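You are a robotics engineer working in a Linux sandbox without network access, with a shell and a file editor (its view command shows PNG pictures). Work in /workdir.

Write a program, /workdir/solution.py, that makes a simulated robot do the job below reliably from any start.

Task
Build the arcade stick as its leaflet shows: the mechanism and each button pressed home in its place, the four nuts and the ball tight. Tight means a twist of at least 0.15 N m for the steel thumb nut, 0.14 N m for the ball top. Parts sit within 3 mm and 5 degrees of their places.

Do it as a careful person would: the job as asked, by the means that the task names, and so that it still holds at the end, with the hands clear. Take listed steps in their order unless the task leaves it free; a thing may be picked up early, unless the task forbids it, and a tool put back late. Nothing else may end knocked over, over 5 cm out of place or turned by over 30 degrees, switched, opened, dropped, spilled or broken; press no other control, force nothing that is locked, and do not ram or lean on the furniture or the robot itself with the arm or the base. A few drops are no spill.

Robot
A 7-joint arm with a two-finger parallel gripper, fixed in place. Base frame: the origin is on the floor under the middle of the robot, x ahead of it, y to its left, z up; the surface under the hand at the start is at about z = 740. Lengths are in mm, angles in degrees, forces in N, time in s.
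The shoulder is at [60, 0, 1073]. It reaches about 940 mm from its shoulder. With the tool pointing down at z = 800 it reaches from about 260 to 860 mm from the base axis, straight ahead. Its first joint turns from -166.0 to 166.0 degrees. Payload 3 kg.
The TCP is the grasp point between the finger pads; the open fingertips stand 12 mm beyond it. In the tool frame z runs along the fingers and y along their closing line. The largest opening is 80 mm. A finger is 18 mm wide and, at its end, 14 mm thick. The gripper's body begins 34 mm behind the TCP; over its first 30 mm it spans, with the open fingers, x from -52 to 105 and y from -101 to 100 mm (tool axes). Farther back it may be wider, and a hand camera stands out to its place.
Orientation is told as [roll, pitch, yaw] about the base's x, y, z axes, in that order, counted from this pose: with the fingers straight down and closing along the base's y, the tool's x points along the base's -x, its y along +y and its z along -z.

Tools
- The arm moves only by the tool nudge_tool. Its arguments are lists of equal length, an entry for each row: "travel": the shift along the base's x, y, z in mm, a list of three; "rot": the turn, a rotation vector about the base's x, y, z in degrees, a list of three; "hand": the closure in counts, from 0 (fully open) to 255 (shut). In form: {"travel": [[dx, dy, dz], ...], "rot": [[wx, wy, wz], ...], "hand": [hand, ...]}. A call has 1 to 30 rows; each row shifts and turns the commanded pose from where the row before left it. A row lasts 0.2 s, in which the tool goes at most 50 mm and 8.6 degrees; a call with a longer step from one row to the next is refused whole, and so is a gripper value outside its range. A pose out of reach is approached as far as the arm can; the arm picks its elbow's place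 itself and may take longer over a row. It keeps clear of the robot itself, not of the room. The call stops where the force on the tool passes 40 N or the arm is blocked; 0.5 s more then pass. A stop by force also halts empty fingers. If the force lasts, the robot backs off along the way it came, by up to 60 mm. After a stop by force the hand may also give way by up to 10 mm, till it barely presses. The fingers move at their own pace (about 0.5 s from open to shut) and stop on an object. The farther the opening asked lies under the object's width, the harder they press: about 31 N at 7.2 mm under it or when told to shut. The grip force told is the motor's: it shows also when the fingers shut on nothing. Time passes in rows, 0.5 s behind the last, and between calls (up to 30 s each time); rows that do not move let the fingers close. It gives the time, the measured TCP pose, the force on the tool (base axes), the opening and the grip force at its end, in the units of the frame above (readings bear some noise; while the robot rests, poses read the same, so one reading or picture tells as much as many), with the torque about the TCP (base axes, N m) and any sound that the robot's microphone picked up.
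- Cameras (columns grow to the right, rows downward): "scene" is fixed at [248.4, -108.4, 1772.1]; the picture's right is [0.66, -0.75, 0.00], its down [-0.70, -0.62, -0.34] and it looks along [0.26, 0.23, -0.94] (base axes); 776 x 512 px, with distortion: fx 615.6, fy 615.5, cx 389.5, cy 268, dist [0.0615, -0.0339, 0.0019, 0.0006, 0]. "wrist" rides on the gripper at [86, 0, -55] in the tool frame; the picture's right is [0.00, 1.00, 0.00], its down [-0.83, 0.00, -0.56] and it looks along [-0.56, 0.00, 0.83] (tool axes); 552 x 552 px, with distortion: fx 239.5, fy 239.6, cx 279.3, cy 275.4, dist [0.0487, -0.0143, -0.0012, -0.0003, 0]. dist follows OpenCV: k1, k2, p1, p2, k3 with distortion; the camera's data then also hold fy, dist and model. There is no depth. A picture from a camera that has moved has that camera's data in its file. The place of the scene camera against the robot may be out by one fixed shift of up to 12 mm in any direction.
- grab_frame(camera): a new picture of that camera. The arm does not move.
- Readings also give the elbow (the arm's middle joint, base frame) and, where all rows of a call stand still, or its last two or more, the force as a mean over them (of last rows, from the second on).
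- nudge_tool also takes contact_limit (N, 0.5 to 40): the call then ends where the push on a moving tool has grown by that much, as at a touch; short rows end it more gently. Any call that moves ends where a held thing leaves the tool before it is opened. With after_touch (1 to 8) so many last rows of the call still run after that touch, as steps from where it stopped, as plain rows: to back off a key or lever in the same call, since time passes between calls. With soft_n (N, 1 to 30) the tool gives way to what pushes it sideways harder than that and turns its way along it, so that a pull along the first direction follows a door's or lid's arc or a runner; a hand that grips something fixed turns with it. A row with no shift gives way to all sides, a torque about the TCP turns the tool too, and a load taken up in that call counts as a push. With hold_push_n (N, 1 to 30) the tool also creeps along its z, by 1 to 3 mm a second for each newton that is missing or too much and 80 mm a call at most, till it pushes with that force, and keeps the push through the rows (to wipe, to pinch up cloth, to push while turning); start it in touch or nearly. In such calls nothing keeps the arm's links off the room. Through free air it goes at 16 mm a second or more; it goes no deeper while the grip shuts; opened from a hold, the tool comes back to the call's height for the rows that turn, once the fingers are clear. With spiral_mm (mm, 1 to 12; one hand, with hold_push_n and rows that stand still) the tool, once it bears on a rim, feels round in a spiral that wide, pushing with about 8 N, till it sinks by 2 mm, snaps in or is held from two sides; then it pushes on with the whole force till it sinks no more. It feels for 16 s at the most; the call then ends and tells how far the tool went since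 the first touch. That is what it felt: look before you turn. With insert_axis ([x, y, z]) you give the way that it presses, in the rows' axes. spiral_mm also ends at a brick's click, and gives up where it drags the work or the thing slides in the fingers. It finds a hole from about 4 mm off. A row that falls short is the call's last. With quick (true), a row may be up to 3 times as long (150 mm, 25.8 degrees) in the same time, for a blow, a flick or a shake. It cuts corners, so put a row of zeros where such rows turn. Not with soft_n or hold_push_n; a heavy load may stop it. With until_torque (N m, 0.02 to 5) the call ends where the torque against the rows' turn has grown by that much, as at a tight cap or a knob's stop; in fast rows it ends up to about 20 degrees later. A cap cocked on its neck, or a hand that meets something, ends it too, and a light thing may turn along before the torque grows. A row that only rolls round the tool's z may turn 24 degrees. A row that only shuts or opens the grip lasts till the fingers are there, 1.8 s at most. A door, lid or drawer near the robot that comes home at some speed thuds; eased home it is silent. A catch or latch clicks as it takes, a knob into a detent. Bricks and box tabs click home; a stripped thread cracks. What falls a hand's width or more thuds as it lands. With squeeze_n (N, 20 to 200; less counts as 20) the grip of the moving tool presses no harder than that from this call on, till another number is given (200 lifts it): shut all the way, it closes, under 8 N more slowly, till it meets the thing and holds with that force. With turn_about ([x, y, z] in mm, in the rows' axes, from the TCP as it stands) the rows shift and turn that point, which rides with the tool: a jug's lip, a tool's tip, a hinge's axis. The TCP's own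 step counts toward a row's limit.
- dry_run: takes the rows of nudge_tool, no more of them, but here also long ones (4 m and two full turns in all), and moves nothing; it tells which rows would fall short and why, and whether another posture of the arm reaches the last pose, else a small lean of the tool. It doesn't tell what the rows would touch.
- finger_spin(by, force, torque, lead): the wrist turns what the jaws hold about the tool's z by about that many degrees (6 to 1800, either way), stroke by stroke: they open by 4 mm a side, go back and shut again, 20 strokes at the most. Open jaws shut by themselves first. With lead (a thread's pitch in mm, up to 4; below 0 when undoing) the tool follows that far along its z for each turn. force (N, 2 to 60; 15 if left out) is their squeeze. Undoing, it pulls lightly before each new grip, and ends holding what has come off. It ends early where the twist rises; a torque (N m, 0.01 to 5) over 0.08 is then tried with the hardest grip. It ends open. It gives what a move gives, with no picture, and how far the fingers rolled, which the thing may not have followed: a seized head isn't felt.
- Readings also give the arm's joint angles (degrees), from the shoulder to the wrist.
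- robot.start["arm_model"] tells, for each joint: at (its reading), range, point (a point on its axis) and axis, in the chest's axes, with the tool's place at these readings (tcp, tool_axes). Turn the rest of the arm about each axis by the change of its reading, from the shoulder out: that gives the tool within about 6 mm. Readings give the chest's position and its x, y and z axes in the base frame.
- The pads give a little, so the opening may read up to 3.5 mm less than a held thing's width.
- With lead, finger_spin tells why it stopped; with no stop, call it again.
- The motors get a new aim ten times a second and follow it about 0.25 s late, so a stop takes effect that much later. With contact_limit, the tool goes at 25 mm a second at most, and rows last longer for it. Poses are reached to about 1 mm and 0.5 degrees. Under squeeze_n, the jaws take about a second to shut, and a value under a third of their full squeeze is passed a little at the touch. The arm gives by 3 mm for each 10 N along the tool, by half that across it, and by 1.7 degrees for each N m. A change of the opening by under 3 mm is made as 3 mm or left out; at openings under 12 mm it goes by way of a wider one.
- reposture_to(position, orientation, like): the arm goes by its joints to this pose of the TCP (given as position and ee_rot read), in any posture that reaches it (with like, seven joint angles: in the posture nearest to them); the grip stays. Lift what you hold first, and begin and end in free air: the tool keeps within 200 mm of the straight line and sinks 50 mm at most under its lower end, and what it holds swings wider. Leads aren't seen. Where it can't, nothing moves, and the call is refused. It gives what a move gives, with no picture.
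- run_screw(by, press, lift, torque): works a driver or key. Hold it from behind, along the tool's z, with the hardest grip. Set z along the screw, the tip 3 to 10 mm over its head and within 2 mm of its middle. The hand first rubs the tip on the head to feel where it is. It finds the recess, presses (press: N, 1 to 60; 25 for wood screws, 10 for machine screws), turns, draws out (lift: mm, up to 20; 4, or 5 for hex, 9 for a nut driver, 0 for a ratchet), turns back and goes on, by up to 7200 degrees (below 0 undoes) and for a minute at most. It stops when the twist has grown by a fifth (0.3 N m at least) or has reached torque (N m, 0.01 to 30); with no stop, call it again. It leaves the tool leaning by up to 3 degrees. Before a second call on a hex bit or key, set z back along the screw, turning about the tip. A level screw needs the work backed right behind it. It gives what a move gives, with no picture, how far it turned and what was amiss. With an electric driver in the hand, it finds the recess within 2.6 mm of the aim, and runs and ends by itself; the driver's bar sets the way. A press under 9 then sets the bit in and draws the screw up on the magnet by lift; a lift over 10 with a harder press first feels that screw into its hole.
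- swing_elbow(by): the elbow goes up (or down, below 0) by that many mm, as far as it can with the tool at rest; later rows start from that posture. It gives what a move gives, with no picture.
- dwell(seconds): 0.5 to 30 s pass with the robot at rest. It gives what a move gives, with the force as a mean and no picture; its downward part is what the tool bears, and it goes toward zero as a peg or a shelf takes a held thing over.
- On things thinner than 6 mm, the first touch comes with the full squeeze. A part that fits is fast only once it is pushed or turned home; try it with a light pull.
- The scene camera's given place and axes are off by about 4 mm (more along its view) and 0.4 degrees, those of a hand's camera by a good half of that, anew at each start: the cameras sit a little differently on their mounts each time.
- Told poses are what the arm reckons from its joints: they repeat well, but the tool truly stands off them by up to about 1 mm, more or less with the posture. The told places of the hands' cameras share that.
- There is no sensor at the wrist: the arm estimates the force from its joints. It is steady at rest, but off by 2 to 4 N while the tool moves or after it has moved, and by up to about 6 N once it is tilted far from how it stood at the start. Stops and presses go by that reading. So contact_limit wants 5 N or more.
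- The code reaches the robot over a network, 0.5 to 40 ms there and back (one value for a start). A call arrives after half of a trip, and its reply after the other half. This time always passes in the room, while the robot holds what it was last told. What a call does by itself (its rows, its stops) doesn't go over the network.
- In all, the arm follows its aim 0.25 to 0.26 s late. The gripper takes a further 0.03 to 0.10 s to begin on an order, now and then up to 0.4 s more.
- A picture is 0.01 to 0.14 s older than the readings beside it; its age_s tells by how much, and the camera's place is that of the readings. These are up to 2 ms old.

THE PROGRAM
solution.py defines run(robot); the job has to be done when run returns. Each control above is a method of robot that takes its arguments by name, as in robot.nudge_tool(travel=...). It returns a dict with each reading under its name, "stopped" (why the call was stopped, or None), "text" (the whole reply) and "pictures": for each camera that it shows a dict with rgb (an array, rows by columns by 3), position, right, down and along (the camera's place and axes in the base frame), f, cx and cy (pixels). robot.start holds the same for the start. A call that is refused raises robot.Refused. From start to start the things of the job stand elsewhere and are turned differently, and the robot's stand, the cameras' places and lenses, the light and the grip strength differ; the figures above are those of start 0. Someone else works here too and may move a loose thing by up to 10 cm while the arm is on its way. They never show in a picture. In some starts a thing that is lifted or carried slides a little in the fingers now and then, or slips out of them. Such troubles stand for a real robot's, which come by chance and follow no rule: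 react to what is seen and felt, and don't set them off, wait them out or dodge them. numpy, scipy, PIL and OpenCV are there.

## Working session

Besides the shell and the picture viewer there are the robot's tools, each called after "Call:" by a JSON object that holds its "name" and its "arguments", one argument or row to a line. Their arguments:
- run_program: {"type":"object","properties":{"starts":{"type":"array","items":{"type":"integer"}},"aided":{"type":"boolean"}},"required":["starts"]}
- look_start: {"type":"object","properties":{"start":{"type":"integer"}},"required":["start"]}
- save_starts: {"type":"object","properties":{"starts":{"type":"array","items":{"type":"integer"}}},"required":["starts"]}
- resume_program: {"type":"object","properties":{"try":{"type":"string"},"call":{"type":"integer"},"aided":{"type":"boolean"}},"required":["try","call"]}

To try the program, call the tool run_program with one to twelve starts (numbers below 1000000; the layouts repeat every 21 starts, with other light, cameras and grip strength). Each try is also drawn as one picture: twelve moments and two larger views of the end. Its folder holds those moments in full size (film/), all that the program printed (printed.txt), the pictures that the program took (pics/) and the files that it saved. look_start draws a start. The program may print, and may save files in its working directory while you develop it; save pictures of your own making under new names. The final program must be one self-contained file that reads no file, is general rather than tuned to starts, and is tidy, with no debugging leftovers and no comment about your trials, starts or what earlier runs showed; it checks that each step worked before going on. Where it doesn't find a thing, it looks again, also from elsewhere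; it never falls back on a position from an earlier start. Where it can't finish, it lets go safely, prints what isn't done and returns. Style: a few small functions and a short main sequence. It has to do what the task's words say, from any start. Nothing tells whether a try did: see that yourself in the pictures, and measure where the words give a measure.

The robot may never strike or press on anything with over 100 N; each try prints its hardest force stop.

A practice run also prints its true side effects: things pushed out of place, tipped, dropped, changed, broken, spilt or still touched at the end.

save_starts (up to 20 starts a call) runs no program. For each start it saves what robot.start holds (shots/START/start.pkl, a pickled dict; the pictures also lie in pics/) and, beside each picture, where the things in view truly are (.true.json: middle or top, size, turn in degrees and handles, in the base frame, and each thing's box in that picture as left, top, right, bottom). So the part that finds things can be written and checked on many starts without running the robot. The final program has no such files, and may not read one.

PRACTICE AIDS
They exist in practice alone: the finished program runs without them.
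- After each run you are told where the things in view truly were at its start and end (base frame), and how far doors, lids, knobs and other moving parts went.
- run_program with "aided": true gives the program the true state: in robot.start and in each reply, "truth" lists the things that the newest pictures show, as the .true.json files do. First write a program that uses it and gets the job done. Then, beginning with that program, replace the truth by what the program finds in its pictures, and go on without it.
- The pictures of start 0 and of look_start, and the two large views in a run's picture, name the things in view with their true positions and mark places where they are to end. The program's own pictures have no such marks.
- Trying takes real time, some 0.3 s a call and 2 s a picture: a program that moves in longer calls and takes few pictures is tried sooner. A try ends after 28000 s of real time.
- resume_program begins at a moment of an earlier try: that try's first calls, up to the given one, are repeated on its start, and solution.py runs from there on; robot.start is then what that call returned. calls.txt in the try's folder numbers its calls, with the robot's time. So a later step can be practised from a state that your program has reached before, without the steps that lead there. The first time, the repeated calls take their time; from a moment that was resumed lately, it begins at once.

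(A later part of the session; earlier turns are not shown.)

```bash
cd /workdir; cat dev/src/10_arm.py dev/src/20_room.py dev/src/30_shapes.py
```

```text
import re
from collections import Counter, namedtuple
from contextlib import suppress
from dataclasses import dataclass
from itertools import islice, product

import cv2
import numpy as np
from scipy.spatial.transform import Rotation

UP = np.array([0.0, 0.0, 1.0])


class Failed(Exception):
    """A step could not be done."""


class OutOfReach(Failed):
    """The arm fell short of a pose."""


def turn(vector):
    return Rotation.from_rotvec(vector, degrees=True).as_matrix()


def heading(angle):
    return np.array([np.cos(np.radians(angle)), np.sin(np.radians(angle)), 0.0])


def bearing(vector):
    return np.degrees(np.arctan2(vector[1], vector[0]))


def wrap(angle):
    return (angle + 180.0) % 360.0 - 180.0


def pose_at(point, yaw, pitch=0.0, roll=0.0):
    """A tool pose [x, y, z, roll, pitch, yaw]. The camera trails the heading yaw; pitch > 0 raises it."""
    return np.array([*point, roll, pitch, yaw], float)


def tool_axes(pose):
    return Rotation.from_euler("yxz", pose[[4, 3, 5]], degrees=True).as_matrix() * [-1.0, 1.0, -1.0]


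def raised(pose, height):
    return pose + [0, 0, height, 0, 0, 0]


class Place:
    """A frame: its origin and its axes, as columns. A part's origin is the middle of its foot."""

    def __init__(self, point, axes=np.eye(3)):
        self.point, self.axes = np.array(point, float), axes

    def __matmul__(self, other):
        return Place(self.at(other.point), self.axes @ other.axes)

    def at(self, points):
        return self.point + np.asarray(points) @ self.axes.T

    def inverse(self):
        return Place(-self.point @ self.axes, self.axes.T)

    def moved(self, change, pivot):
        spin = turn(change[3:6])
        return Place(pivot + change[:3] + spin @ (self.point - pivot), spin @ self.axes)

    def tilted_to(self, tilt, pivot):
        """The frame turned about a level line through the pivot till it has this tilt."""
        hinge = heading(bearing(self.axes[:, 2]) + 90)
        return self.moved(np.r_[0, 0, 0, (tilt - self.tilt) * hinge], pivot)

    @property
    def tilt(self):
        return np.degrees(np.arccos(np.clip(self.axes[2, 2], -1, 1)))

    @property
    def yaw(self):
        return bearing(self.axes[:, 0])


def tool_place(pose):
    return Place(pose[:3], tool_axes(pose))


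def tool_pose(place):
    pitch, roll, yaw = Rotation.from_matrix(place.axes * [-1.0, 1.0, -1.0]).as_euler("yxz", degrees=True)
    return pose_at(place.point, yaw, pitch, roll)


class Kinematics:
    """Tells whether the arm reaches a pose (base frame) with room left in its joints."""

    def __init__(self, start):
        model, chest = start["arm_model"], np.array(start["chest position"])
        self.zero = np.array(model["at"])
        self.low, self.high = np.array(model["range"]).T
        self.low[3] = 33.0      # with the elbow any straighter, the arm is as good as stretched
        self.points, self.axes = np.array(model["point"]) + chest, np.array(model["axis"])
        self.tcp, self.tool = np.array(model["tcp"]) + chest, np.array(model["tool_axes"]).T

    def forward(self, joints):
        spin, shift, points, axes = np.eye(3), np.zeros(3), [], []
        steps = turn(self.axes * (joints - self.zero)[:, None])
        for point, axis, step in zip(self.points, self.axes, steps):
            points.append(spin @ point + shift)
            axes.append(spin @ axis)
            spin, shift = spin @ step, shift + spin @ (point - step @ point)
        return spin @ self.tcp + shift, spin @ self.tool, np.array(points), np.array(axes)

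    def solve(self, pose):
        """Joint angles, their least distance from a limit, and the wrist's place."""
        side = bearing(pose[:2] - self.points[0, :2])
        joints = np.array([side, 25.0, 0.0, 115.0, 0.0, 40.0, side - pose[5]])
        for share in (0, 0, 0, 0.2, 0.4, 0.6, 0.8, 1, 1, 1, 1, 1, 1, 1):
            tcp, tool, points, axes = self.forward(joints)
            wanted = tool_axes(pose * [1, 1, 1, share, share, 1])
            error = np.r_[pose[:3] - tcp, 300 * Rotation.from_matrix(wanted @ tool.T).as_rotvec()]
            jacobian = np.vstack([np.cross(axes, tcp - points).T, 300 * axes.T])
            step = np.degrees(jacobian.T @ np.linalg.solve(jacobian @ jacobian.T + 200 * np.eye(6), error))
            joints = joints + step * min(1.0, 30 / (np.abs(step).max() + 1e-9))
            joints[3] = max(joints[3], self.low[3] + (20 if share < 1 else 0))
        room = min((joints - self.low).min(), (self.high - joints).min())
        return joints, (room if np.linalg.norm(error) < 2 else -90.0), points[5]


class Arm:
    """The robot's controls, with all poses in a frame that lies on the table."""

    def __init__(self, robot):
        self.robot, self.kinematics = robot, Kinematics(robot.start)
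        self.origin, self.angle = np.array([0.0, 0.0, 740.0]), 0.0
        self.hand, self.clip = 0, None      # the closure asked for, and the last sound of a clip: snap or pop
        self.note(robot.start)

    def note(self, reply):
        self.reply = reply
        self.clip = [self.clip, *re.findall(r"snap|pop", "".join(re.findall(r"heard:.*", reply.get("text", ""))))][-1]
        self.pitch, self.roll, yaw = Rotation.from_euler("xyz", reply["ee_rot"], degrees=True).as_euler("yxz", True)
        rough = bearing(reply["position"]) - reply["joint angles"][6]
        self.base_yaw = rough + wrap(yaw - rough)
        return reply

    @property
    def frame(self):
        return turn(self.angle * UP)

    @property
    def table(self):
        return Place(self.origin, self.frame)

    @property
    def pose(self):
        point = (np.array(self.reply["position"]) - self.origin) @ self.frame
        return np.r_[point, self.roll, self.pitch, self.base_yaw - self.angle]

    @property
    def width(self):
        return self.reply["width"]

    def is_at(self, pose):
        return np.linalg.norm((self.pose - pose)[:3]) < 2.5 and np.abs(self.pose - pose)[3:].max() < 2

    def in_base(self, pose):
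        return np.r_[self.origin + self.frame @ pose[:3], pose[3:5], pose[5] + self.angle]

    def easy_yaw(self, point):
        """The yaw that leaves the last joint in the middle of its range."""
        return bearing(self.origin + self.frame @ point[:3]) - self.angle + 45.0

    def unwound(self, pose):
        middle = self.easy_yaw(pose)
        return np.r_[pose[:5], middle + wrap(pose[5] - middle)]

    def reach(self, pose):
        _, room, wrist = self.kinematics.solve(self.in_base(pose))
        return room, (wrist - self.origin) @ self.frame

    def rows(self, travel, rot, **options):
        """Runs rows; True where none of them was stopped."""
        travel, rot = np.array(travel) @ self.frame.T, np.array(rot) @ self.frame.T
        for i in range(0, len(travel), 30):
            part = slice(i, i + 30)
            self.note(self.robot.nudge_tool(travel=travel[part].tolist(), rot=rot[part].tolist(),
                                            hand=[self.hand] * len(travel[part]), **options))
            if self.reply["stopped"]:
                return False
        return True

    def move(self, *poses, step=45.0, **options):
        """Straight lines through the poses, easing into and out of each."""
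        path = [self.pose]
        for goal in poses:
            start, change = path[-1], goal - path[-1]
            length = max(np.linalg.norm(change[:3]) / step, np.linalg.norm(change[3:]) / 8.0)
            if np.abs(change).max() < 1 and goal is not poses[-1]:
                continue
            count = int(np.ceil(length)) + (2 if length > 1.5 and step > 10 else 0)
            weights = np.ones(max(count, 1))
            if count > np.ceil(length):
                weights[[0, -1]] = 0.35
            path += [start + change * share for share in np.cumsum(weights) / weights.sum()]
        axes = [tool_axes(pose) for pose in path]
        rot = [Rotation.from_matrix(b @ a.T).as_rotvec(degrees=True) for a, b in zip(axes, axes[1:])]
        return self.rows(np.diff(np.array(path)[:, :3], axis=0), rot, **options)

    def shift(self, vector, step=20.0, **options):
        count = max(1, int(np.ceil(np.linalg.norm(vector) / step)))
        return self.rows([np.array(vector) / count] * count, np.zeros((count, 3)), **options)

    def settle(self, pose, within=0.4):
        """Takes up the last fraction of a millimetre."""
        for _ in range(4):
            error = pose - self.pose
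            if np.linalg.norm(error[:2]) < within and abs(error[2]) < 2 * within and np.abs(error[3:]).max() < 0.4:
                return
            self.move(self.pose + (0.8 if np.abs(error).max() < 1.5 else 1.0) * error)

    def drift(self):
        """How far the joints are from the usual posture, and how far the hand would stray on the way back to it."""
        pose, joints = self.in_base(self.pose), np.array(self.reply["joint angles"])
        usual = self.kinematics.solve(pose)[0]
        tcp, tool, _, _ = self.kinematics.forward((usual + joints) / 2)
        stray = np.linalg.norm(tcp - pose[:3]) + 110 * Rotation.from_matrix(tool @ tool_axes(pose).T).magnitude()
        return np.abs(usual - joints).max(), stray

    def swivel(self, pose):
        """Turns the upright tool on the spot, and goes back to the usual posture as it does."""
        pose = self.in_base(pose)
        joints, room, _ = self.kinematics.solve(pose)
        if room > 0:
            with suppress(self.robot.Refused):
                self.note(self.robot.reposture_to(position=pose[:3].tolist(), orientation=[0.0, 0.0, wrap(pose[5])],
                                                  like=joints.tolist()))

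    def open(self, width, **options):
        self.hand = int(round(255 * (1 - min(width, 80.0) / 80.0)))
        self.shift([0, 0, 0], **options)

    def shut(self, squeeze=200):
        self.open(0.0, squeeze_n=squeeze)
        return self.width


# Heights above the table and places in the kit's frame: origin under the middle of the case,
# x along the case to the right, y towards the leaflet.
MAT, FLOOR, RIM, TOP = 10.7, 19.5, 63.0, 67.0
FRONT = -230.0      # the table's edge
STUDS = [(-116, -71), (116, -71), (116, 71), (-116, 71)]
STICK = (-70, -4)
BUTTON_HOLES = [("green", 6, -30), ("red", 44, -22), ("yellow", 82, -26), ("red", 6, 10), ("yellow", 44, 18),
                ("blue", 82, 14), ("white", 0, 58), ("white", 38, 58)]


def box_points(low, high, gap=9.0):
    grids = [np.linspace(a, b, max(2, int(np.ceil((b - a) / gap)) + 1)) for a, b in zip(low, high)]
    points = np.stack(np.meshgrid(*grids), -1).reshape(-1, 3)
    return points[((points == low) | (points == high)).any(1)]


HAND = np.vstack([
    box_points((-20, -102, -60), (20, 102, -34), 13), box_points((-22, -102, -100), (22, 102, -70), 22),
    box_points((-52, -46, -90), (-31, 46, -55), 16), box_points((-48, -48, -200), (48, 48, -105), 24),
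    box_points((-13, -13, -26), (13, 13, 0), 13) @ turn([0, 34, 0]) + [87, 0, -56]])


def finger_points(width):
    one = np.vstack([box_points((-9, 0, -8), (9, 14, 12), 7), box_points((-10, 8, -22), (10, 22, -8), 10),
                     box_points((-10, 10, -34), (10, 27, -22), 10)]) + [0, width / 2, 0]
    return np.vstack([one, one * [1, -1, 1]])


def block(x, y, half_x, half_y, top, angle=0.0, radius=0.0):
    """An obstacle that stands on the table: a rectangle grown by a radius."""
    return np.array([x, y, half_x, half_y, top, angle, radius], float)


def post(x, y, radius, top):
    return block(x, y, 0, 0, top, radius=radius)


GROUND = [block(0, 0, 3000, 3000, 0), block(-2.5, -35, 433, 165, MAT), block(293, 27, 118, 54, 21),
          block(0, 0, 130, 85, FLOOR)]
STRAYS = block(0, 0, 3000, 3000, 55)     # as high as a loose part that someone may have moved anywhere
FIXTURES = [*[block(0, y, 130, 5, RIM) for y in (-80.5, 80.5)], *[block(x, 0, 5, 85, RIM) for x in (-125.5, 125.5)],
            *[block(x, y, 13, 13, RIM) for x, y in STUDS], *[post(x, y, 3, 74) for x, y in STUDS],
            post(-70, -40, 3, 30), post(-70, 32, 3, 30), post(14, 0, 6, 33), post(82, 0, 6, 33),
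            post(200, -115, 4, 26), post(270, -115, 9, 23), post(270, -115, 5, 32), post(345, -115, 3, 19),
            block(-203, 32, 12, 80, 35), block(-393, 32, 12, 80, 35), block(-335, -140, 30, 20, 23)]


def beside(points, blocks):
    """For each block and point: how far the point is outside the block's ground plan."""
    x, y, half_x, half_y, _, angle, radius = np.array(blocks).T[:, :, None]
    dx, dy, c, s = points[:, 0] - x, points[:, 1] - y, np.cos(np.radians(angle)), np.sin(np.radians(angle))
    u, v = np.abs(c * dx + s * dy) - half_x, np.abs(c * dy - s * dx) - half_y
    return np.hypot(np.maximum(u, 0), np.maximum(v, 0)) + np.minimum(np.maximum(u, v), 0) - radius


def gaps(points, blocks):
    """Each point's distance from the nearest obstacle, the leaflet included."""
    aside, above = beside(points, blocks), points[:, 2] - np.array(blocks)[:, 4:5]
    distance = np.hypot(np.maximum(aside, 0), np.maximum(above, 0)) + np.minimum(np.maximum(aside, above), 0)
    leaflet = np.maximum.reduce([np.abs(points[:, 0]) - 255, points[:, 2] - 310,
                                 0.91 * (154 - points[:, 1]) + 0.41 * points[:, 2]])
    return np.minimum(distance.min(0), leaflet)


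# Ranges of hue, saturation and brightness, measured against the picture's white.
COLOURS = {
    "red": (-16, 16, 0.62, 2, 0.10, 9), "yellow": (40, 66, 0.58, 2, 0.30, 9), "green": (100, 170, 0.42, 2, 0.10, 9),
    "blue": (215, 250, 0.66, 2, 0.12, 9), "white": (-400, 400, -1, 0.24, 0.55, 9), "black": (-400, 400, -1, 0.52, -1, 0.44),
    "steel": (-400, 400, -1, 0.30, 0.33, 9), "dark": (-400, 400, -1, 0.40, -1, 0.62), "mat": (188, 216, 0.28, 0.72, 0.25, 9),
    "pink": (-35, 2, 0.22, 0.62, 0.40, 9), "wood": (24, 50, 0.28, 0.85, 0.25, 9)}
SHADES = list(COLOURS)


def unit(vectors):
    return vectors / (np.linalg.norm(vectors, axis=-1, keepdims=True) + 1e-12)


def table(*columns):
    return np.hstack([np.broadcast_to(column, (len(columns[0]), np.shape(column)[-1])) for column in columns])


def stations(start, end, gap):
    count = max(1, int(round(np.linalg.norm(np.subtract(end, start)) / gap)))
    return start + (np.arange(count)[:, None] + 0.5) / count * np.subtract(end, start)


class Shape:
    """A part's looks in its own frame. Rows of faces: point, normal, area, colour. Rows of edges: point,
    direction, the normals on both sides, and 1 where the edge shows even within the outline."""

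    def __init__(self, faces=(), edges=(), solids=()):
        self.faces = np.vstack([np.zeros((0, 8)), *faces])
        self.edges = np.vstack([np.zeros((0, 13)), *edges])
        self.solids = list(solids)

    def __add__(self, other):
        return Shape([self.faces, other.faces], [self.edges, other.edges], self.solids + other.solids)

    def above(self, height):
        return Shape([self.faces[self.faces[:, 2] >= height]], [self.edges[self.edges[:, 2] >= height]], self.solids)

    def in_sight(self, points, eye):
        way = points[:, None] + np.arange(0, 60, 1.9)[:, None] * unit(eye - points)[:, None]
        return ~np.any([solid(way).any(1) for solid in self.solids] + [np.zeros(len(points))], axis=0)

    def faces_from(self, eye, count):
        facing = (unit(eye - self.faces[:, :3]) * self.faces[:, 3:6]).sum(1)
        share = np.cumsum(np.maximum(facing - 0.15, 0) * self.faces[:, 6])
        faces = self.faces[np.searchsorted(share, stations([0], share[-1:], share[-1] / count + 1e-9)[:, 0])]
        return faces[self.in_sight(faces[:, :3] + 0.5 * faces[:, 3:6], eye)]

    def edges_from(self, eye, count):
        sight = eye - self.edges[:, :3]
        one, other = (sight * self.edges[:, 6:9]).sum(1) > 0, (sight * self.edges[:, 9:12]).sum(1) > 0
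        edges = self.edges[(one != other) | (one & (self.edges[:, 12] > 0))]
        edges = edges[np.linspace(0, len(edges) - 1, min(count, len(edges))).astype(int)]
        return edges[self.in_sight(edges[:, :3] + 0.7 * unit(edges[:, 6:9] + edges[:, 9:12]), eye)]


def lathe(*profile):
    """A round solid. The profile runs from the foot outwards and up: (radius, height, colour from there on)."""
    corners, faces, edges = np.array([corner[:2] for corner in profile], float), [], []
    steps = unit(np.diff(corners, axis=0))
    normals = steps[:, ::-1] * [1, -1]

    def swept(pair, count, offset=0.0):
        angles = np.radians((np.arange(count) + offset) * 360 / count)
        return np.c_[pair[0] * np.cos(angles), pair[0] * np.sin(angles), np.full(count, pair[1])]

    for i, (radius, _, colour) in enumerate(profile[:-1]):
        before, count = profile[i - 1][2] if i else None, int(radius * 3) + 12
        if radius and (colour or before):
            edges.append(table(swept(corners[i], count), np.cross(UP, swept((1, 0), count)),
                               swept(normals[i - 1], count), swept(normals[i], count), [colour != before]))
        for spot in stations(corners[i], corners[i + 1], 2.0) if colour else []:
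            faces.append(table(swept(spot, 47), swept(normals[i], 47), [spot[0] * 0.27, SHADES.index(colour)]))
            edges.append(table(swept(spot, 47), swept(steps[i], 47), swept(normals[i], 47, -0.5),
                               swept(normals[i], 47, 0.5), [0]))
    section = cv2.fillPoly(np.zeros((512, 128), np.uint8), [np.int32(corners * 4 + [0, 4])], 1)
    return Shape(faces, edges, [lambda p: section[np.clip(p[..., 2] * 4 + 4, 0, 511).astype(int),
                                                  np.minimum(np.hypot(p[..., 0], p[..., 1]) * 4, 127).astype(int)]])


def slab(half_x, half_y, bottom, top, colour=None, x=0.0, y=0.0, gap=2.5):
    """A box whose outline shows, and its faces where they have a colour."""
    middle, half = np.array([x, y, (top + bottom) / 2]), np.array([half_x, half_y, (top - bottom) / 2])
    faces, edges = [], []
    for a, b, c in (np.roll(np.eye(3), i, 0) for i in range(3)):
        for u, v in ((b, c), (-b, c), (b, -c), (-b, -c)):
            corner = middle + half * (u + v)
            edges.append(table(stations(corner - 0.92 * half * a, corner + 0.92 * half * a, gap), a, u, v, [0]))
        grid = (stations(-half * b, half * b, gap)[:, None] + stations(-half * c, half * c, gap)).reshape(-1, 3)
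        for side in (a, -a) if colour else ():
            faces.append(table(middle + grid + half * side, side, [gap ** 2, SHADES.index(colour)]))
    return Shape(faces, edges, [lambda p: (np.abs(p - middle) < half).all(-1)])


def drawn(corners, height, colour=None, gap=2.5, closed=True):
    """A line that shows on a level face, with the colour that it encloses."""
    corners = np.c_[corners, np.full(len(corners), height)]
    sides = list(zip(corners, np.roll(corners, -1, 0)))[:None if closed else -1]
    middle = corners.mean(0)
    faces = [table(middle + 0.5 * (corners - middle), UP, [30.0, SHADES.index(colour)])] if colour else []
    return Shape(faces, [table(stations(a, b, gap), unit(b - a), UP, UP, [1]) for a, b in sides])


def ring(x, y, radius, height):
    corners = [heading(angle)[:2] for angle in np.linspace(0, 360, int(radius * 2) + 10, endpoint=False)]
    return drawn([x, y] + 1.01 * radius * np.array(corners), height, gap=9.0)


def patch(x, y, half_x, half_y, height, colour, gap):
    """A level face of one colour."""
    grid = stations([-half_x, 0, 0], [half_x, 0, 0], gap)[:, None] + stations([0, -half_y, 0], [0, half_y, 0], gap)
    return Shape([table(grid.reshape(-1, 3) + [x, y, height], UP, [10.0, SHADES.index(colour)])])
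```

```bash
cd /workdir; cat dev/src/35_parts.py dev/src/40_sight.py
```

```text
def button_shape(colour, body, flange):
    switch = lathe((0, 6, "black"), (3.5, 6, None), (0, 8.5, None)).faces
    switch[:, 6] *= 8       # it alone tells the underside from the top, so it counts for more than its size
    return Shape([switch]) + lathe(
        (0, 8.5, None), (body - 1.3, 8.5, colour), (body, 10.5, colour), (body, 25.5, colour), (flange, 25.5, colour),
        (flange, 28.9, colour), (flange - 1.1, 30, colour), (body - 2.1, 30, colour), (body - 2.1, 34, colour), (0, 34, None))


def ball_shape():
    arc = [(17.5 * np.sin(a), 15.5 - 17.5 * np.cos(a), "red") for a in np.radians(np.linspace(27.7, 180, 18))]
    return lathe((0, 0, "red"), *arc)


def panel_shape():
    shape = slab(136, 93, 0, 4, "dark", gap=7.0) + ring(-70, -4, 11, 4)
    for x, y in STUDS:
        shape += ring(x, y, 3.75, 4)
    for colour, x, y in BUTTON_HOLES:
        shape += ring(x, y, 12.3 if colour == "white" else 15.3, 4)
    for angle in range(0, 360, 45):
        arrow = np.array([(29.2, -5.4, 0), (41.1, 0, 0), (29.2, 5.4, 0)]) @ turn(angle * UP).T
        shape += drawn(arrow[:, :2] + [-70, -4], 4, "white", gap=4.0)
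    return shape


def case_shape():
    shape = patch(0, 0, 60, 30, FLOOR, "dark", 15)
    for side in (1, -1):
        shape += patch(0, side * 80.5, 125, 1, RIM, "wood", 5) + patch(side * 125.5, 0, 1, 80, RIM, "wood", 5)
        for x, y in ((126, 85.2), (98, 75.7)):
            shape += drawn([(-x, side * y), (x, side * y)], RIM, gap=5.0, closed=False)
        for x, y in ((130.2, 81), (120.7, 53)):
            shape += drawn([(side * x, -y), (side * x, y)], RIM, gap=5.0, closed=False)
    return shape


KIT = (patch(0, -150, 420, 40, MAT, "mat", 25) + patch(290, 105, 130, 20, MAT, "mat", 25)
       + patch(293, 27, 112, 49, 21, "pink", 15) + patch(-298, 32, 125, 85, 39, "dark", 30)
       + patch(0, -80, 125, 1, RIM, "wood", 12) + patch(0, 80, 125, 1, RIM, "wood", 12))
CASE = case_shape()
STUD = lathe((0, 0, None), (3, 0, "steel"), (3, 6.5, "steel"), (0, 6.5, None))


def attitudes(tilt, step, spin=0.0, sweep=360):
    """The axes of a part at this tilt, all the way round."""
    return [turn(angle * UP) @ turn([0, tilt, 0]) @ turn(spin * UP) for angle in range(0, sweep, step)]


@dataclass(eq=False)
class Part:
    name: str
    colour: str
    shape: Shape
    grip: tuple             # where the TCP takes it from above
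    width: float            # what the fingers hold there
    lying: float = 90.0     # its tilt when it lies on its side
    waist: float = None     # the height on its axis at which it is taken when it doesn't stand
    perch: float = None     # the height of the stand on which it comes
    yaws: tuple = None      # the tool's yaws that suit it; any, for a round part
    rests: list = None      # the attitudes in which it can lie
    reversible: bool = False
    spare: float = 12.0     # how much wider the fingers open
    squeeze: float = 200.0
    sure: float = 0.66      # the match from which a close look counts as having found it

    def __post_init__(self):
        self.body = np.vstack([self.shape.edges[::len(self.shape.edges) // 150 + 1, :3], [0, 0, 0]])
        self.height, self.radius = self.body[:, 2].max(), np.hypot(*self.body[:, :2].T).max()
        faces = self.shape.faces[self.shape.faces[:, 7] == SHADES.index(self.colour)]
        self.middle = np.average(faces[:, :3], axis=0, weights=faces[:, 6]) * UP
        if self.rests is None:
            self.rests = [np.eye(3)] + (attitudes(90, 15, sweep=180) if self.reversible else
                                        [turn([180, 0, 0])] + attitudes(self.lying, 20))

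    def resting(self, axes, point, height):
        foot = point - axes @ self.middle
        return Place([*foot[:2], height - (self.body @ axes[2]).min()], axes)

    def blocks(self, place):
        """The obstacles that it makes: its upper part, and all of it up to there."""
        points = place.at(self.body)
        top, result = points[:, 2].max(), []
        split = top - (0.35 if self.yaws and place.tilt > 60 else 0.5) * np.ptp(points[:, 2])
        for layer, height in ((points[points[:, 2] >= split], top), (points, split)):
            (x, y), sides, angle = cv2.minAreaRect(np.float32(layer[:, :2]))
            radius = min(sides) / 2 * (0.1 if self.yaws else max(0.3, abs(place.axes[2, 2])))
            result.append(block(x, y, sides[0] / 2 - radius, sides[1] / 2 - radius, height, angle, radius))
        return result


MECHANISM = Part(
    "joystick mechanism", "black",
    slab(45, 25.7, 0, 2.4) + slab(24.5, 24.3, 2.4, 30, "black") + ring(36, 0, 2.8, 2.4) + ring(-36, 0, 2.8, 2.4)
    + lathe((0, 30, None), (14.5, 30, "steel"), (14.5, 35, "steel"), (4.5, 35, "steel"), (4.5, 77, None),
            (3, 77, "steel"), (3, 84, None), (0, 84, None)),
    (0, 0, 62), 9, lying=95, waist=57, yaws=(0, 90, 180, 270), spare=20,
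    rests=attitudes(0, 10, sweep=180) + attitudes(95, 10, spin=90) + attitudes(116, 15))
BOARD = Part(
    "encoder board", "green",
    slab(42, 23, 0, 1.6, "green") + slab(7.3, 8, 1.6, 13, "steel") + ring(34, 0, 2.6, 1.6) + ring(-34, 0, 2.6, 1.6)
    + slab(31, 2.3, 1.6, 7.5, "steel", y=19) + slab(31, 2.3, 1.6, 7.5, "steel", y=-19),
    (0, 0, 16.5), 16, perch=23, yaws=(90, 270), rests=attitudes(0, 6, sweep=180))
PANEL = Part("control panel", "dark", panel_shape(), (6, -67.7, 6), 50.6, perch=35, yaws=(180,), spare=11, rests=attitudes(0, 3))
NUT = Part("thumb nut", "steel", lathe((3, 0, None), (10, 0, None), (10, 11, "steel"), (3, 11, None), (3, 0, None)),
           (0, 0, 15), 20, waist=5.5, reversible=True, squeeze=20, sure=0.84)
BUTTONS = {colour: Part(colour + " button", colour, button_shape(colour, body, flange), (0, 0, 34), 2 * flange,
                        lying=84, waist=25, perch=13)
           for colours, body, flange in ((("red", "yellow", "green", "blue"), 14.5, 16.4), (["white"], 11.5, 13.8))
           for colour in colours}
SLEEVE = Part("shaft sleeve", "black", lathe((0, 0, "black"), (6.5, 0, "black"), (6.5, 40, "black"), (0, 40, None)),
              (0, 0, 38), 13, waist=30, reversible=True, sure=0.78)
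WASHER = Part("dust washer", "white", lathe((7, 0, "white"), (19, 0, None), (19, 2, "white"), (7, 2, None), (7, 0, None)),
              (0, 0, 9), 38, perch=23, rests=[np.eye(3)], reversible=True)
BALL = Part("ball top", "red", ball_shape(), (0, 0, 18.5), 35, waist=15.5, rests=[np.eye(3)])


class View:
    """A picture with its camera. The mount corrects the told place of the camera, in the camera's own axes."""

    def __init__(self, picture, frame, mount=np.zeros(6), hand=None):
        axes = Rotation.from_matrix(np.array([picture[key] for key in ("right", "down", "along")]).T).as_matrix()
        self.told = frame.inverse() @ Place(picture["position"], axes)
        self.set_mount(mount)
        self.focus, self.middle = np.array([picture["f"], picture["fy"]]), np.array([picture["cx"], picture["cy"]])
        self.distortion, self.size = picture["dist"], np.array(picture["rgb"].shape[1::-1])
        self.image = cv2.GaussianBlur(picture["rgb"].astype(np.float32), (0, 0), 0.6)
        self.free = np.pad(np.ones(self.size[::-1] - 8, np.uint8), 4)
        white = self.image[self.image.sum(2) >= np.median(self.image.sum(2))]
        if hand:
            white = self.cover(*hand)
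        self.image *= 200 / np.median(white, axis=0)
        self.shades = self.classify()

    def set_mount(self, mount):
        self.camera = self.told @ Place(mount[:3], turn(mount[3:]))

    def cover(self, tool, width):
        """Rules out what the gripper hides; gives the pixels of its white body."""
        body = self.project(tool.at([13, 0, -35]))[1].astype(int)
        self.free[body - 5:] = 0
        for side in (1, -1):
            for low, high in (((-10, -1, -9), (10, 16, 13)), ((-11, 6, -22), (11, 25, -6)), ((-11, 8, -35), (11, 33, -20))):
                corners = (box_points(low, high, 99) + [0, width / 2, 0]) * [1, side, 1]
                cv2.fillConvexPoly(self.free, cv2.convexHull(np.int32(self.project(tool.at(corners)))), 0)
        return self.image[body + 15:].reshape(-1, 3)

    def classify(self):
        hue, saturation, brightness = cv2.split(cv2.cvtColor(self.image / 200, cv2.COLOR_RGB2HSV))
        measures = ((hue + 60) % 360 - 60, 8.0), (saturation * np.minimum(1, brightness / 0.2), 0.14), (brightness, 0.14)
        return np.stack([np.prod([np.clip(np.minimum(value - low, high - value) / soft + 0.5, 0, 1)
                                  for (value, soft), low, high in zip(measures, limits[::2], limits[1::2])], axis=0)
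                         for limits in COLOURS.values()], axis=-1)

    def project(self, points, mount=None):
        camera = self.camera if mount is None else self.camera @ Place(mount[:3], turn(mount[3:]))
        local = (points - camera.point) @ camera.axes
        x, y = np.moveaxis(local[..., :2] / np.maximum(local[..., 2:], 1e-3), -1, 0)
        k1, k2, p1, p2, k3 = self.distortion
        square = np.minimum(x * x + y * y, 3)
        gain = 1 + square * (k1 + square * (k2 + square * k3)) + 2 * (p1 * y + p2 * x)
        return np.clip(np.stack([x * gain + p2 * square, y * gain + p1 * square], -1) * self.focus + self.middle, -9e3, 9e3)

    def cells(self, pixels):
        return tuple(np.moveaxis(np.clip(pixels + 0.5, 0, self.size - 1).astype(int)[..., ::-1], -1, 0))

    def eye(self, place):
        return place.inverse().at(self.camera.point)

    def across(self, points, directions):
        """Pixels of edge points, the edges' normals in the picture, and pixels per millimetre there."""
        pixels = self.project(points)
        normals = unit(self.project(points + 0.1 * directions) - pixels)[..., ::-1] * [1, -1]
        return pixels, normals, self.focus[0] / np.abs((points - self.camera.point) @ self.camera.axes[:, 2]).clip(20)

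    def find_edges(self, points, directions, reach):
        """The edges next to those expected: their pixels, normals and clearness; NaN where none can be seen."""
        pixels, normals, scale = self.across(points, directions)
        reach = max(2.0, reach * np.median(scale))
        offsets = np.arange(-reach - 1.5, reach + 1.6, 0.25)
        probes = np.float32(pixels[:, None] + offsets[:, None] * normals[:, None])
        profile = cv2.remap(self.image, probes, None, cv2.INTER_LINEAR)
        slope, offsets = np.linalg.norm(profile[:, 4:] - profile[:, :-4], axis=-1), offsets[4:-4]
        left, here, right = slope[:, :-4], slope[:, 2:-2], slope[:, 4:]
        peaks = here * ((here >= slope[:, 1:-3]) & (here >= slope[:, 3:-1]))
        best = np.arange(len(points)), np.argmax(peaks * np.exp(-0.5 * (offsets / reach) ** 2), 1)
        offset = offsets[best[1]] + np.clip((left - right) / (4 * (left + right - 2 * here) - 1e-6), -0.5, 0.5)[best]
        clearness = np.where(self.free[self.cells(pixels)], np.clip((peaks[best] - 3) / 14, 0, 1), np.nan)
        return pixels + offset[:, None] * normals, normals, clearness


def colour_match(shape, view, place, shifts, count=90):
    """For each shift of the place: the summed match of the faces' colours, and the number of them in view."""
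    faces = shape.faces_from(view.eye(place), count)
    cells = view.cells(view.project(place.at(faces[:, :3]) + shifts[:, None]))
    return np.array([(view.shades[(*cells, faces[:, 7].astype(int))] * view.free[cells]).sum(1), view.free[cells].sum(1)])


def edge_match(shape, view, place, shifts, slack, count=90):
    edges = shape.edges_from(view.eye(place), count)
    points = place.at(edges[:, :3])
    _, normals, scale = view.across(points, edges[:, 3:6] @ place.axes.T)
    pixels, aside = view.project(points + shifts[:, None]), normals * np.maximum(1.2, slack * scale)[:, None]
    step = view.image[view.cells(pixels + aside)] - view.image[view.cells(pixels - aside)]
    contrast, free = np.abs(step).sum(-1), view.free[view.cells(pixels)]
    return np.array([(free * contrast / (contrast + 45)).sum(1), free.sum(1)])


def stands_out(shape, views, place):
    """How far the shape's outline parts it from what lies around it, from 0 to 1."""
    total = sum(edge_match(Shape([], [shape.edges * np.r_[np.ones(12), 0]], shape.solids), view, place, np.zeros((1, 3)), 2.5)
                for view in views)[:, 0]
    return 1.3 * total[0] / (total[1] + 5)


def rough_match(shape, views, place, shifts, slack):
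    colours = sum(colour_match(shape, view, place, shifts) for view in views)
    edges = sum(edge_match(shape, view, place, shifts, slack) for view in views)
    return (colours[0] / (colours[1] + 15) + edges[0] / (edges[1] + 15)) / 2


def search(shape, views, places, span, step, keep=1, along=(0, 1)):
    """Slides each of the places over a grid along these axes; gives those that match best, each at its best spot."""
    grid = np.array(list(product(np.arange(-span, span + 0.1, step), repeat=len(along))))
    shifts = grid[np.linalg.norm(grid, axis=1) <= 1.1 * span] @ np.eye(3)[list(along)]
    matches = np.array([rough_match(shape, views, place, shifts, 0.6 * step) for place in places])
    return [Place(places[i].point + shifts[matches[i].argmax()], places[i].axes) for i in np.argsort(-matches.max(1))[:keep]]


def fit(shape, views, place, slack, reaches=(3.0, 2.0, 1.2, 1.0), count=260):
    """Moves a place till the shape's edges lie on those in the pictures. The slack tells how far it is likely to be
    out: shifts, turns, and six more numbers to correct the mount too. Gives place, match (0 to 1) and mount."""
    slack, change = np.r_[slack, np.zeros(12 - len(slack))], np.zeros(12)
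    pivot, basis = place.at(shape.edges[:, :3].mean(0)), np.diag(slack)[slack > 0]
    for reach in reaches:
        now, seen = place.moved(change, pivot), []
        for view in views:
            edges = shape.edges_from(view.eye(now), count)
            if len(edges):
                seen.append((view, edges[:, :3], *view.find_edges(now.at(edges[:, :3]), edges[:, 3:6] @ now.axes.T, reach)))
        clearness = np.concatenate([row[4] for row in seen] + [[]])
        if np.isfinite(clearness).sum() < 12:
            return place, 0.0, change[6:]

        def misfit(trial):
            return np.concatenate([((view.project(place.moved(trial, pivot).at(points), trial[6:]) - found) * normals).sum(1)
                                   for view, points, found, normals, _ in seen])

        start = error = misfit(change)
        slopes = np.array([(misfit(change + 1e-3 * row) - start) * 1e3 for row in basis]).T
        for softness in np.array([2.0, 1.0, 0.6, 0.5, 0.5]) * max(reach, 1.0):
            weights = np.nan_to_num(clearness) / (1 + (error / softness) ** 2) * 100 / np.isfinite(clearness).sum()
            step = -np.linalg.solve(slopes.T * weights @ slopes + np.eye(len(basis)),
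                                    slopes.T @ (weights * start) + change[slack > 0] / slack[slack > 0])
            error = start + slopes @ step
        change = change + step @ basis
    place = place.moved(change, pivot)
    colours = sum(colour_match(shape, view, place, np.zeros((1, 3)), 300) for view in views)[:, 0]
    return place, (colours[0] / (colours[1] + 8) + np.nanmean(clearness / (1 + (error / 1.2) ** 4))) / 2, change[6:]
```

```bash
cd /workdir; cat dev/src/50_bench.py dev/src/60_finding.py
```

```text
Thing = namedtuple("Thing", "part place")


class Bench:
    """The arm at the kit, with what it knows of the parts: loose, in the hand, built in, and still wanted."""

    def __init__(self, robot):
        self.robot, self.arm, self.mount = robot, Arm(robot), np.zeros(6)
        self.loose, self.held, self.built, self.wanted = [], None, [], [step.part for step in STEPS]
        self.taken_at = None    # the pose at which the held part was gripped
        self.placed = []        # the part that was let go at its seat, till it is known to be home
        self.shunned = []       # the poses at which something went wrong

    def look(self, frame=Place([0, 0, 0])):
        picture, tool = self.robot.grab_frame(camera="wrist")["pictures"]["wrist"], tool_place(self.arm.pose)
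        return View(picture, self.arm.table @ frame, self.mount, (frame.inverse() @ tool, self.arm.width))

    def structure(self):
        return FIXTURES + [b for thing in self.built + self.placed for b in thing.part.blocks(thing.place)]

    def floors(self):
        return GROUND + [thing.part.blocks(thing.place)[0] for thing in self.built if thing.part is PANEL]

    def ground(self, points, margin=0.0):
        floors = np.array(self.floors())
        return np.where(beside(np.atleast_2d(points), floors) < margin, floors[:, 4:5], 0).max(0)

    def obstacles(self, without=None):
        return self.structure() + [b for thing in self.loose if thing is not without for b in thing.part.blocks(thing.place)]

    def clearance(self, pose, width, blocks, load=None):
        """The room that the hand, its fingers and its load have at this pose, even if the load swings down."""
        tool = tool_place(pose)
        places = [tool @ load.place, (tool @ load.place).tilted_to(0, tool.point)] if load else []
        return gaps(np.vstack([tool.at(HAND), tool.at(finger_points(width)), *[p.at(load.part.body) for p in places]]), blocks).min()

    def mishaps_near(self, pose):
        return sum(np.linalg.norm((pose - other)[:2]) < 25 and np.abs(wrap(pose - other)[3:]).max() < 20 for other in self.shunned)

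    def reaches(self, pose):
        room, wrist = self.arm.reach(self.arm.unwound(pose))
        return room > 3 and gaps(wrist[None], GROUND + self.obstacles())[0] > 75

    def free_above(self, pose, room):
        """The lowest pose over this one that leaves the hand and its load so much room."""
        blocks = GROUND + self.obstacles()
        poses = (raised(pose, rise) for rise in range(0, 300, 5))
        return next((p for p in poses if self.clearance(p, self.arm.width, blocks, self.held) > room), raised(pose, 300))

    def crossing(self, *poses):
        """The poses, raised to the least height at which the hand gets along them."""
        blocks = GROUND + self.obstacles() + [STRAYS] * int(np.linalg.norm((poses[-1] - poses[0])[:2]) > 40)
        way = np.vstack([np.linspace(a, b, int(max(np.linalg.norm((b - a)[:2]) / 15, np.abs(b - a)[3:].max() / 8)) + 2)
                         for a, b in zip(poses, poses[1:])])
        height = way[:, 2].max()
        for pose in way:
            while self.clearance(raised(pose, height - pose[2]), self.arm.width, blocks, self.held) < 10 and height < 500:
                height += 8
        return [raised(pose, height - pose[2]) for pose in poses]

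    def turn_towards(self, goal):
        """Takes the hand, upright, over the goal if it reaches there; swivels it to the goal's yaw and the usual posture."""
        arm, start = self.arm, self.arm.pose
        spot = next((pose[:3] for pose in (goal, start) if np.abs(pose[3:5]).max() < 5
                     or self.reaches(pose_at(pose[:3] + 60 * UP, arm.easy_yaw(pose)))), None)
        if spot is None:
            return
        before, after = (pose_at(spot, pose[5] + arm.easy_yaw(spot) - arm.easy_yaw(pose)) for pose in (start, goal))
        swivel = abs(after[5] - before[5]) > 50
        above_start, before, after = self.crossing(start, before if swivel else after, after)
        self.go(above_start, before)
        angle, stray = arm.drift()
        if swivel or angle > 12:
            if stray > 3:
                self.go(self.free_above(arm.pose, 10 + 1.5 * stray))
            arm.swivel(raised(after, arm.pose[2] - after[2]))

    def travel(self, goal):
        """Up, across and down to the goal, no higher than the things in the way demand."""
        arm, goal = self.arm, self.arm.unwound(goal)
        if np.linalg.norm((goal - arm.pose)[:2]) > 40 or np.abs(goal - arm.pose)[3:].max() > 20:
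            self.turn_towards(goal)
        self.go(*self.crossing(arm.pose, goal), goal)
        if not arm.is_at(goal):
            arm.settle(goal)
        if not arm.is_at(goal):
            self.shunned.append(goal)
            raise OutOfReach("a pose was out of reach")

    def go(self, *poses):
        if np.abs(np.array(poses) - self.arm.pose).max() > 1 and not self.arm.move(*poses):
            raise Failed(f"a move was stopped: {self.arm.reply['stopped']}")

    def viewpoint(self, point, yaw, height):
        """A free pose above the point, drawn towards the robot where the arm is too short; None if there is none."""
        blocks, inward = GROUND + self.obstacles(), unit((self.arm.table.inverse().point - point) * [1, 1, 0])
        for pull in (0, 25, 50, 75, 100, 130):
            for rise in (0, 15, 30, 45, 60, 80):
                pose = pose_at(point + pull * inward + (height + rise) * UP, yaw)
                if self.clearance(pose, 80, blocks) > 12:
                    break
            if self.reaches(pose) and self.clearance(pose, 80, blocks) > 12:
                return pose
        return None

    def look_from(self, poses):
        views = []
        for pose in poses:
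            if pose is not None:
                with suppress(OutOfReach):
                    self.travel(pose)
                views.append(self.look())
        return views

    def look_round(self, point, height, without=None, turns=(0, 180), skew=0.0):
        """Pictures of a point from several sides, with as little as possible in the way."""
        blocks, options = self.obstacles(without), []
        middle = self.arm.easy_yaw(point) - 45 + skew
        for offset in (-90, -60, -120, -30, -150, 0):
            poses = [self.viewpoint(point, middle + offset + angle, height) for angle in turns]
            lines = [stations(point, tool_place(pose).at([86, 0, -55]), 8.0) for pose in poses if pose is not None]
            options.append((sum(100 + min(12, gaps(line[2:], blocks).min()) for line in lines), poses))
            if options[-1][0] >= 112 * len(turns):
                break
        poses = [self.arm.unwound(pose) for pose in max(options, key=lambda option: option[0])[1] if pose is not None]
        poses.sort(key=lambda pose: pose[5] * np.sign(middle - self.arm.pose[5] + 1e-6))
        if not poses:
            raise OutOfReach("there is no place from which to look")
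        return self.look_from(poses)

    def lay_frame(self, place):
        self.arm.origin, self.arm.angle = self.arm.table.at(place.point * [1, 1, 0]), self.arm.angle + place.yaw


def glimpse_kit(bench):
    """Lays the frame roughly on the kit, as the scene camera shows it; moves the arm aside if that fails."""
    arm = bench.arm
    for swing in (0, -40, 80, -120):
        pose = arm.pose
        arm.move(*[np.r_[turn(angle * UP) @ pose[:3], pose[3:] + [0, 0, angle]] for angle in np.linspace(0, swing, 4)[1:]])
        views = [View(bench.robot.grab_frame(camera="scene")["pictures"]["scene"], arm.table), bench.look()]
        place, = search(KIT, views[:1], [Place([250, 0, 0], axes) for axes in attitudes(0, 8)], 800, 32)
        place, = search(KIT, views, [Place(place.point, turn((place.yaw + a) * UP)) for a in range(-8, 9)], 48, 6)
        if rough_match(KIT, views, place, np.zeros((1, 3)), 1)[0] > 0.25:
            return bench.lay_frame(place)
    raise Failed("the kit is not to be seen")


def fit_mount(views, height):
    """The case's place, its match, and the camera's mount; starts from a guess of how high the case seems to stand."""
    for view in views:
        view.set_mount(np.zeros(6))
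    seen = np.array([search(CASE, [view], [Place(height * UP)], 18, 1.5)[0].point for view in views])
    place = Place(seen.mean(0) * [1, 1, 0])
    mount = np.r_[np.mean([(place.point - point) @ view.camera.axes for point, view in zip(seen, views)], axis=0), 0, 0, 0]
    for reach in (3.0, 2.0, 1.2, 1.0, 1.0):
        for view in views:
            view.set_mount(mount)
        place, match, change = fit(CASE, views, place, (5, 5, 0, 0, 0, 2, 3, 3, 3, 0.5, 0.5, 0.5), (reach,))
        mount = mount + change
    return place, match, mount


def measure_kit(bench):
    """Lays the frame exactly on the case, and learns from the case's rim how the hand's camera sits."""
    for yaw in (90, 30, 150):
        views = bench.look_from([bench.viewpoint(np.zeros(3), yaw, 250)])
        place, = search(CASE, views, [Place([0, 0, 0], turn(angle * UP)) for angle in range(-8, 9)], 72, 4)
        place, match, _ = fit(CASE, views, place, (9, 9, 0, 0, 0, 3))
        if match > 0.5:
            bench.lay_frame(place)
            break
    else:
        raise Failed("the case is not to be seen")
    yaws = bench.arm.easy_yaw(np.zeros(3)) // 90 * 90 + np.array([-90, 0, 90, 180])
    views = bench.look_from([bench.viewpoint(np.zeros(3), yaw, 125 if yaw % 180 else 195) for yaw in yaws])
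    place, match, mount = max((fit_mount(views, height) for height in range(-9, 10, 3)), key=lambda result: result[1])
    log('mount match', round(match, 2))
    if match < 0.6:
        raise Failed("the case could not be measured")
    bench.mount = mount
    bench.lay_frame(place)


def follow_case(bench, shape, place):
    """Shifts the frame after the case, which creeps as it is worked on, by a look at something fixed to it."""
    radius = np.hypot(*shape.edges[:, :2].T).max()
    views = bench.look_round(place.at(UP * shape.edges[:, 2].mean()), 45 + 0.6 * radius)
    seen, match, _ = fit(shape, views, search(shape, views, [place], 4.8, 0.8, along=(0, 1, 2))[0], (1.5, 1.5, 1, 0, 0, 0.7 * (radius > 50)))
    log('  follow', round(match, 2), seen.point - place.point, round(wrap(seen.yaw - place.yaw), 2))
    if match > 0.6:
        bench.lay_frame(seen @ place.inverse())


def showing(bench, views, point, count=3):
    """The nearest of the views that show the point."""
    blocks = bench.structure()
    views = [view for view in views if view.free[view.cells(view.project(point))]
             and gaps(stations(point, view.camera.point, 6.0)[2:], blocks).min() > 0]
    return sorted(views, key=lambda view: np.linalg.norm(view.camera.point - point))[:count]


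def colour_map(bench, views, part, covers):
    """The table from above, at the part's height: its points, how far they show the part's colour, and which of
    them are seen at all. The covers, and what they hide, are left out."""
    x, y = np.meshgrid(np.arange(-540, 640, 3.0), np.arange(FRONT, 330, 3.0))
    points = np.c_[x.ravel(), y.ravel(), x.ravel()]
    points[:, 2] = np.maximum(bench.ground(points), part.perch or 0) + min(0.55 * part.height, 30)
    total, weights = 0.0, 1e-12
    for view in views:
        cells, rays = view.cells(view.project(points)), view.camera.point - points
        weight = view.free[cells] / np.square(rays).sum(1) ** 1.5
        weight *= points[:, 1] - rays[:, 1] * points[:, 2] / rays[:, 2] > FRONT
        for cover in covers:
            for height in (MAT, cover[4]):
                weight *= beside(points + rays * (height - points[:, 2:]) / rays[:, 2:], [cover])[0] > 2
        total, weights = total + weight * view.shades[(*cells, SHADES.index(part.colour))], weights + weight
    known = (weights > 1e-9) & ((np.abs(points[:, 0]) > 250) | (points[:, 1] < 180))
    return points.reshape(*x.shape, 3), np.float32(known * total / weights).reshape(x.shape), np.float32(known).reshape(x.shape)


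def blobs(bench, views, part, covers):
    """The points at which there is a patch of the part's colour and size, the clearest first."""
    points, shade, known = colour_map(bench, views, part, covers)
    size = np.clip(0.5 * part.radius, 6, 60 if part is PANEL else 14) / 3
    inner, outer = (cv2.GaussianBlur(shade, (0, 0), blur) / (cv2.GaussianBlur(known, (0, 0), blur) + 0.2)
                    for blur in (size, 2.2 * size))
    response = inner - outer
    peaks = (response == cv2.dilate(response, np.ones((9, 9)))) & (response > 0.03)
    return (point for point in points[peaks][np.argsort(-response[peaks])] if showing(bench, views, point))


def turned_ball(views, place):
    """The ball's place, turned by its dark hole or the flat in its outline. It is upright if neither shows."""
    ways = np.array([turn(137.508 * k * UP) @ [np.sqrt(1 - z * z), 0, z] for k, z in enumerate(np.linspace(-1, 1, 2000))])
    votes = np.zeros(len(ways))
    for view in views:
        centre = fit(BALL.shape, [view], place, (2, 2, 2), (2.0, 1.0))[0].at([0, 0, 15.5])
        towards, near = unit(view.camera.point - centre), 17.5 / np.linalg.norm(view.camera.point - centre)
        outward = turn(np.arange(0, 360, 5)[:, None] * towards) @ unit(np.cross(towards, [1, 0, 0]))
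        tangents, outward = np.cross(towards, outward), np.sqrt(1 - near ** 2) * outward + near * towards
        found, normals, clearness = view.find_edges(centre + 17.5 * outward, tangents, 2.5)
        whole, inside = view.project(centre + 17.5 * outward), view.project(centre + 16.5 * outward)
        dent = np.nan_to_num(clearness) * ((found - whole) * normals).sum(1) / ((inside - whole) * normals).sum(1)
        closeness = np.maximum(ways @ outward.T, 0.1)
        nearest = closeness.max(1, keepdims=True)
        cut = np.maximum(0, 17.5 - 17.5 * np.cos(np.maximum(0, 0.483 - np.arccos(nearest))) * nearest / closeness)
        votes += (cut * (2 * np.clip(dent - np.median(dent), -0.3, 2.5) - cut)).sum(1)
        facing, red = ways @ towards > 0.35, view.image[view.cells(view.project(centre + 15.5 * ways))][:, 0]
        votes += facing * 15 * np.clip(3 - 6 * red / np.median(red[facing]), -0.5, 1.5)
    log('   ball votes', round(votes.max(), 1))
    axis = -ways[votes > 0.9 * votes.max()].mean(0) if votes.max() > 5 else UP
    return Place(place.at([0, 0, 15.5]) - 15.5 * unit(axis), Rotation.align_vectors(unit(axis), UP)[0].as_matrix())


def supports(bench, part, point):
    """The heights on which a part may rest there."""
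    return {bench.ground(point, margin)[0] for margin in (-8, 8)} | ({part.perch} - {None})


def judged(part, views, place, slack):
    """The part fitted to the pictures from a rough place, and how well it then matches them."""
    place, match, _ = fit(part.shape, views, place, slack)
    return Thing(part, place), (2 * match + stands_out(part.shape, views, place)) / 3


def locate(bench, part, views, point, span, guesses=()):
    """The likeliest ways in which a part rests with its middle near the point, with their matches; the best first."""
    places = [part.resting(axes, point, height) for axes in part.rests for height in supports(bench, part, point)]
    step, fits = max(2.0, span / 7), []
    for place in search(part.shape, views, [*places, *guesses], span, step, 4):
        if step > 3:
            turned = [place.moved(np.r_[0, 0, 0, 0, 0, angle], place.at(part.middle)) for angle in (-6, -3, 0, 3, 6)]
            place, = search(part.shape, views, turned, 1.5 * step, step / 4)
        fits.append(judged(part, views, place, (4, 4, 1.5, 2, 2, 4)))
    return sorted(fits, key=lambda result: -result[1])


def propped(thing, views):
    """The thing at any height and tilt near its own, as where it has fallen on something, and its match."""
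    part, place = thing
    for step in (12, 12, 6, 3):
        turned = [place.moved(np.r_[0, 0, 0, turns], place.at(part.middle)) for turns in product((-step, 0, step), repeat=3)]
        place, = search(part.shape, views, turned, step, step / 4, along=(0, 1, 2))
    return judged(part, views, place, (3, 3, 3, 4, 4, 4))


def overlap(one, other):
    """Whether two things would take up the same room."""
    return any(beside(a.place.at([a.part.middle]), b.part.blocks(b.place)).min() < 3 for a, b in ((one, other), (other, one)))


def sort_out(bench, views, parts, covers, leads):
    """Finds the parts in the views, following up so many false leads; where several would fit in one place, the best match has it."""
    missing, found = Counter(parts), []
    for part in missing:
        alike = sum(number for other, number in missing.items() if other.colour == part.colour)
        alike += sum(thing.part.colour == part.colour for thing in bench.built)
        for point in islice(blobs(bench, views, part, covers), alike + leads):
            found.append(locate(bench, part, showing(bench, views, point), point, 8 + 0.45 * part.radius)[0])
    things, taken = [], [thing for thing in bench.built if not thing.part.yaws]
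    for thing, match in sorted(found, key=lambda result: -result[1]):
        FOUND.append((thing, match))
        if match > 0.64 and missing[thing.part] and not any(overlap(thing, other) for other in things + taken):
            missing[thing.part] -= 1
            things.append(thing)
    return things


def stock_in(bench, views, closely):
    """The wanted parts in the views. Unless it is looking closely, it passes over the open case and the loose panel."""
    panels = sort_out(bench, views, [part for part in bench.wanted if part is PANEL], [block(0, 0, 130, 85, RIM)], 3)
    covers = [block(0, 0, 130, 85, RIM), *[PANEL.blocks(thing.place)[0] for thing in panels]] if PANEL in bench.wanted else []
    others = [part for part in bench.wanted if part is not PANEL]
    return panels + sort_out(bench, views, others, [] if closely else covers, 12 if closely else 3)


def take_stock(bench, closely=False):
    """Looks the table over for all parts that are still wanted; from more sides, and closer, if some don't show."""
    views = [view for x, y in ((-290, -50), (0, -30), (330, 0)) for view in bench.look_round(np.array([x, y, 80.0]), 150)]
    bench.loose = stock_in(bench, views, False)
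    log('stock', len(bench.loose), 'missing', [p.name for p in Counter(bench.wanted) - Counter(t.part for t in bench.loose)])
    if closely or len(bench.loose) < len(bench.wanted):
        for x, y in ((430, -110), (400, 110), (140, 70), (-140, 70), (-380, 80), (-380, -130), (-120, -130), (150, -130)):
            with suppress(OutOfReach):
                views += bench.look_round(np.array([x, y, 50.0]), 130, skew=40)
        bench.loose = stock_in(bench, views, True)
        log('stock2', len(bench.loose), 'missing', [p.name for p in Counter(bench.wanted) - Counter(t.part for t in bench.loose)])


def rested(bench, thing, views):
    """The thing at the tilt and height at which it must be if it lies freely, where it shows about those."""
    part, place = thing
    tilt = min({Place([0, 0, 0], axes).tilt for axes in part.rests}, key=lambda rest: abs(rest - place.tilt))
    if part is BALL:
        place = turned_ball(views, place)
    elif abs(tilt - place.tilt) < (2 if part.yaws else 6):
        place = fit(part.shape, views, place.tilted_to(tilt, place.at(part.middle)), (2, 2, 2, 0, 0, 3), (1.2, 1.0))[0]
    gap = min((place.at(part.body)[:, 2].min() - h for h in supports(bench, part, place.at(part.middle))), key=abs)
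    if abs(gap) < 2.5:
        place = Place(-gap * UP) @ place
    if part.reversible and place.tilt > 120:
        place = place @ Place(part.height * UP, turn([180, 0, 0]))
    return Thing(part, place)


def examine(bench, thing, doubt):
    """The loose thing as it shows from close by, or None. With more doubt, it is seen from other sides."""
    part, point = thing.part, thing.place.at(thing.part.middle)
    turns = (0, 90, 180, 270) if part is BALL else (0, 180)
    views = bench.look_round(point, 58 + 0.55 * part.radius, thing, turns, skew=15 * doubt)
    fits = locate(bench, part, views, point, 12, [thing.place])
    seen, match = fits[0]
    if match < part.sure + 0.1:
        askew = [propped(other, views) for other, _ in fits[:3]]
        seen, match = max([(seen, match), *[(other, value - 0.04) for other, value in askew]], key=lambda result: result[1])
    log('  examine', part.name, round(fits[0][1], 2), round(match, 2), len(views), show(seen.place), seen.place.at(part.middle) - point)
    if match < part.sure - 0.04 * min(doubt, 3):
        return None
    seen = rested(bench, seen, views)
    bench.loose = [seen if other is thing else other for other in bench.loose]
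    return seen
```

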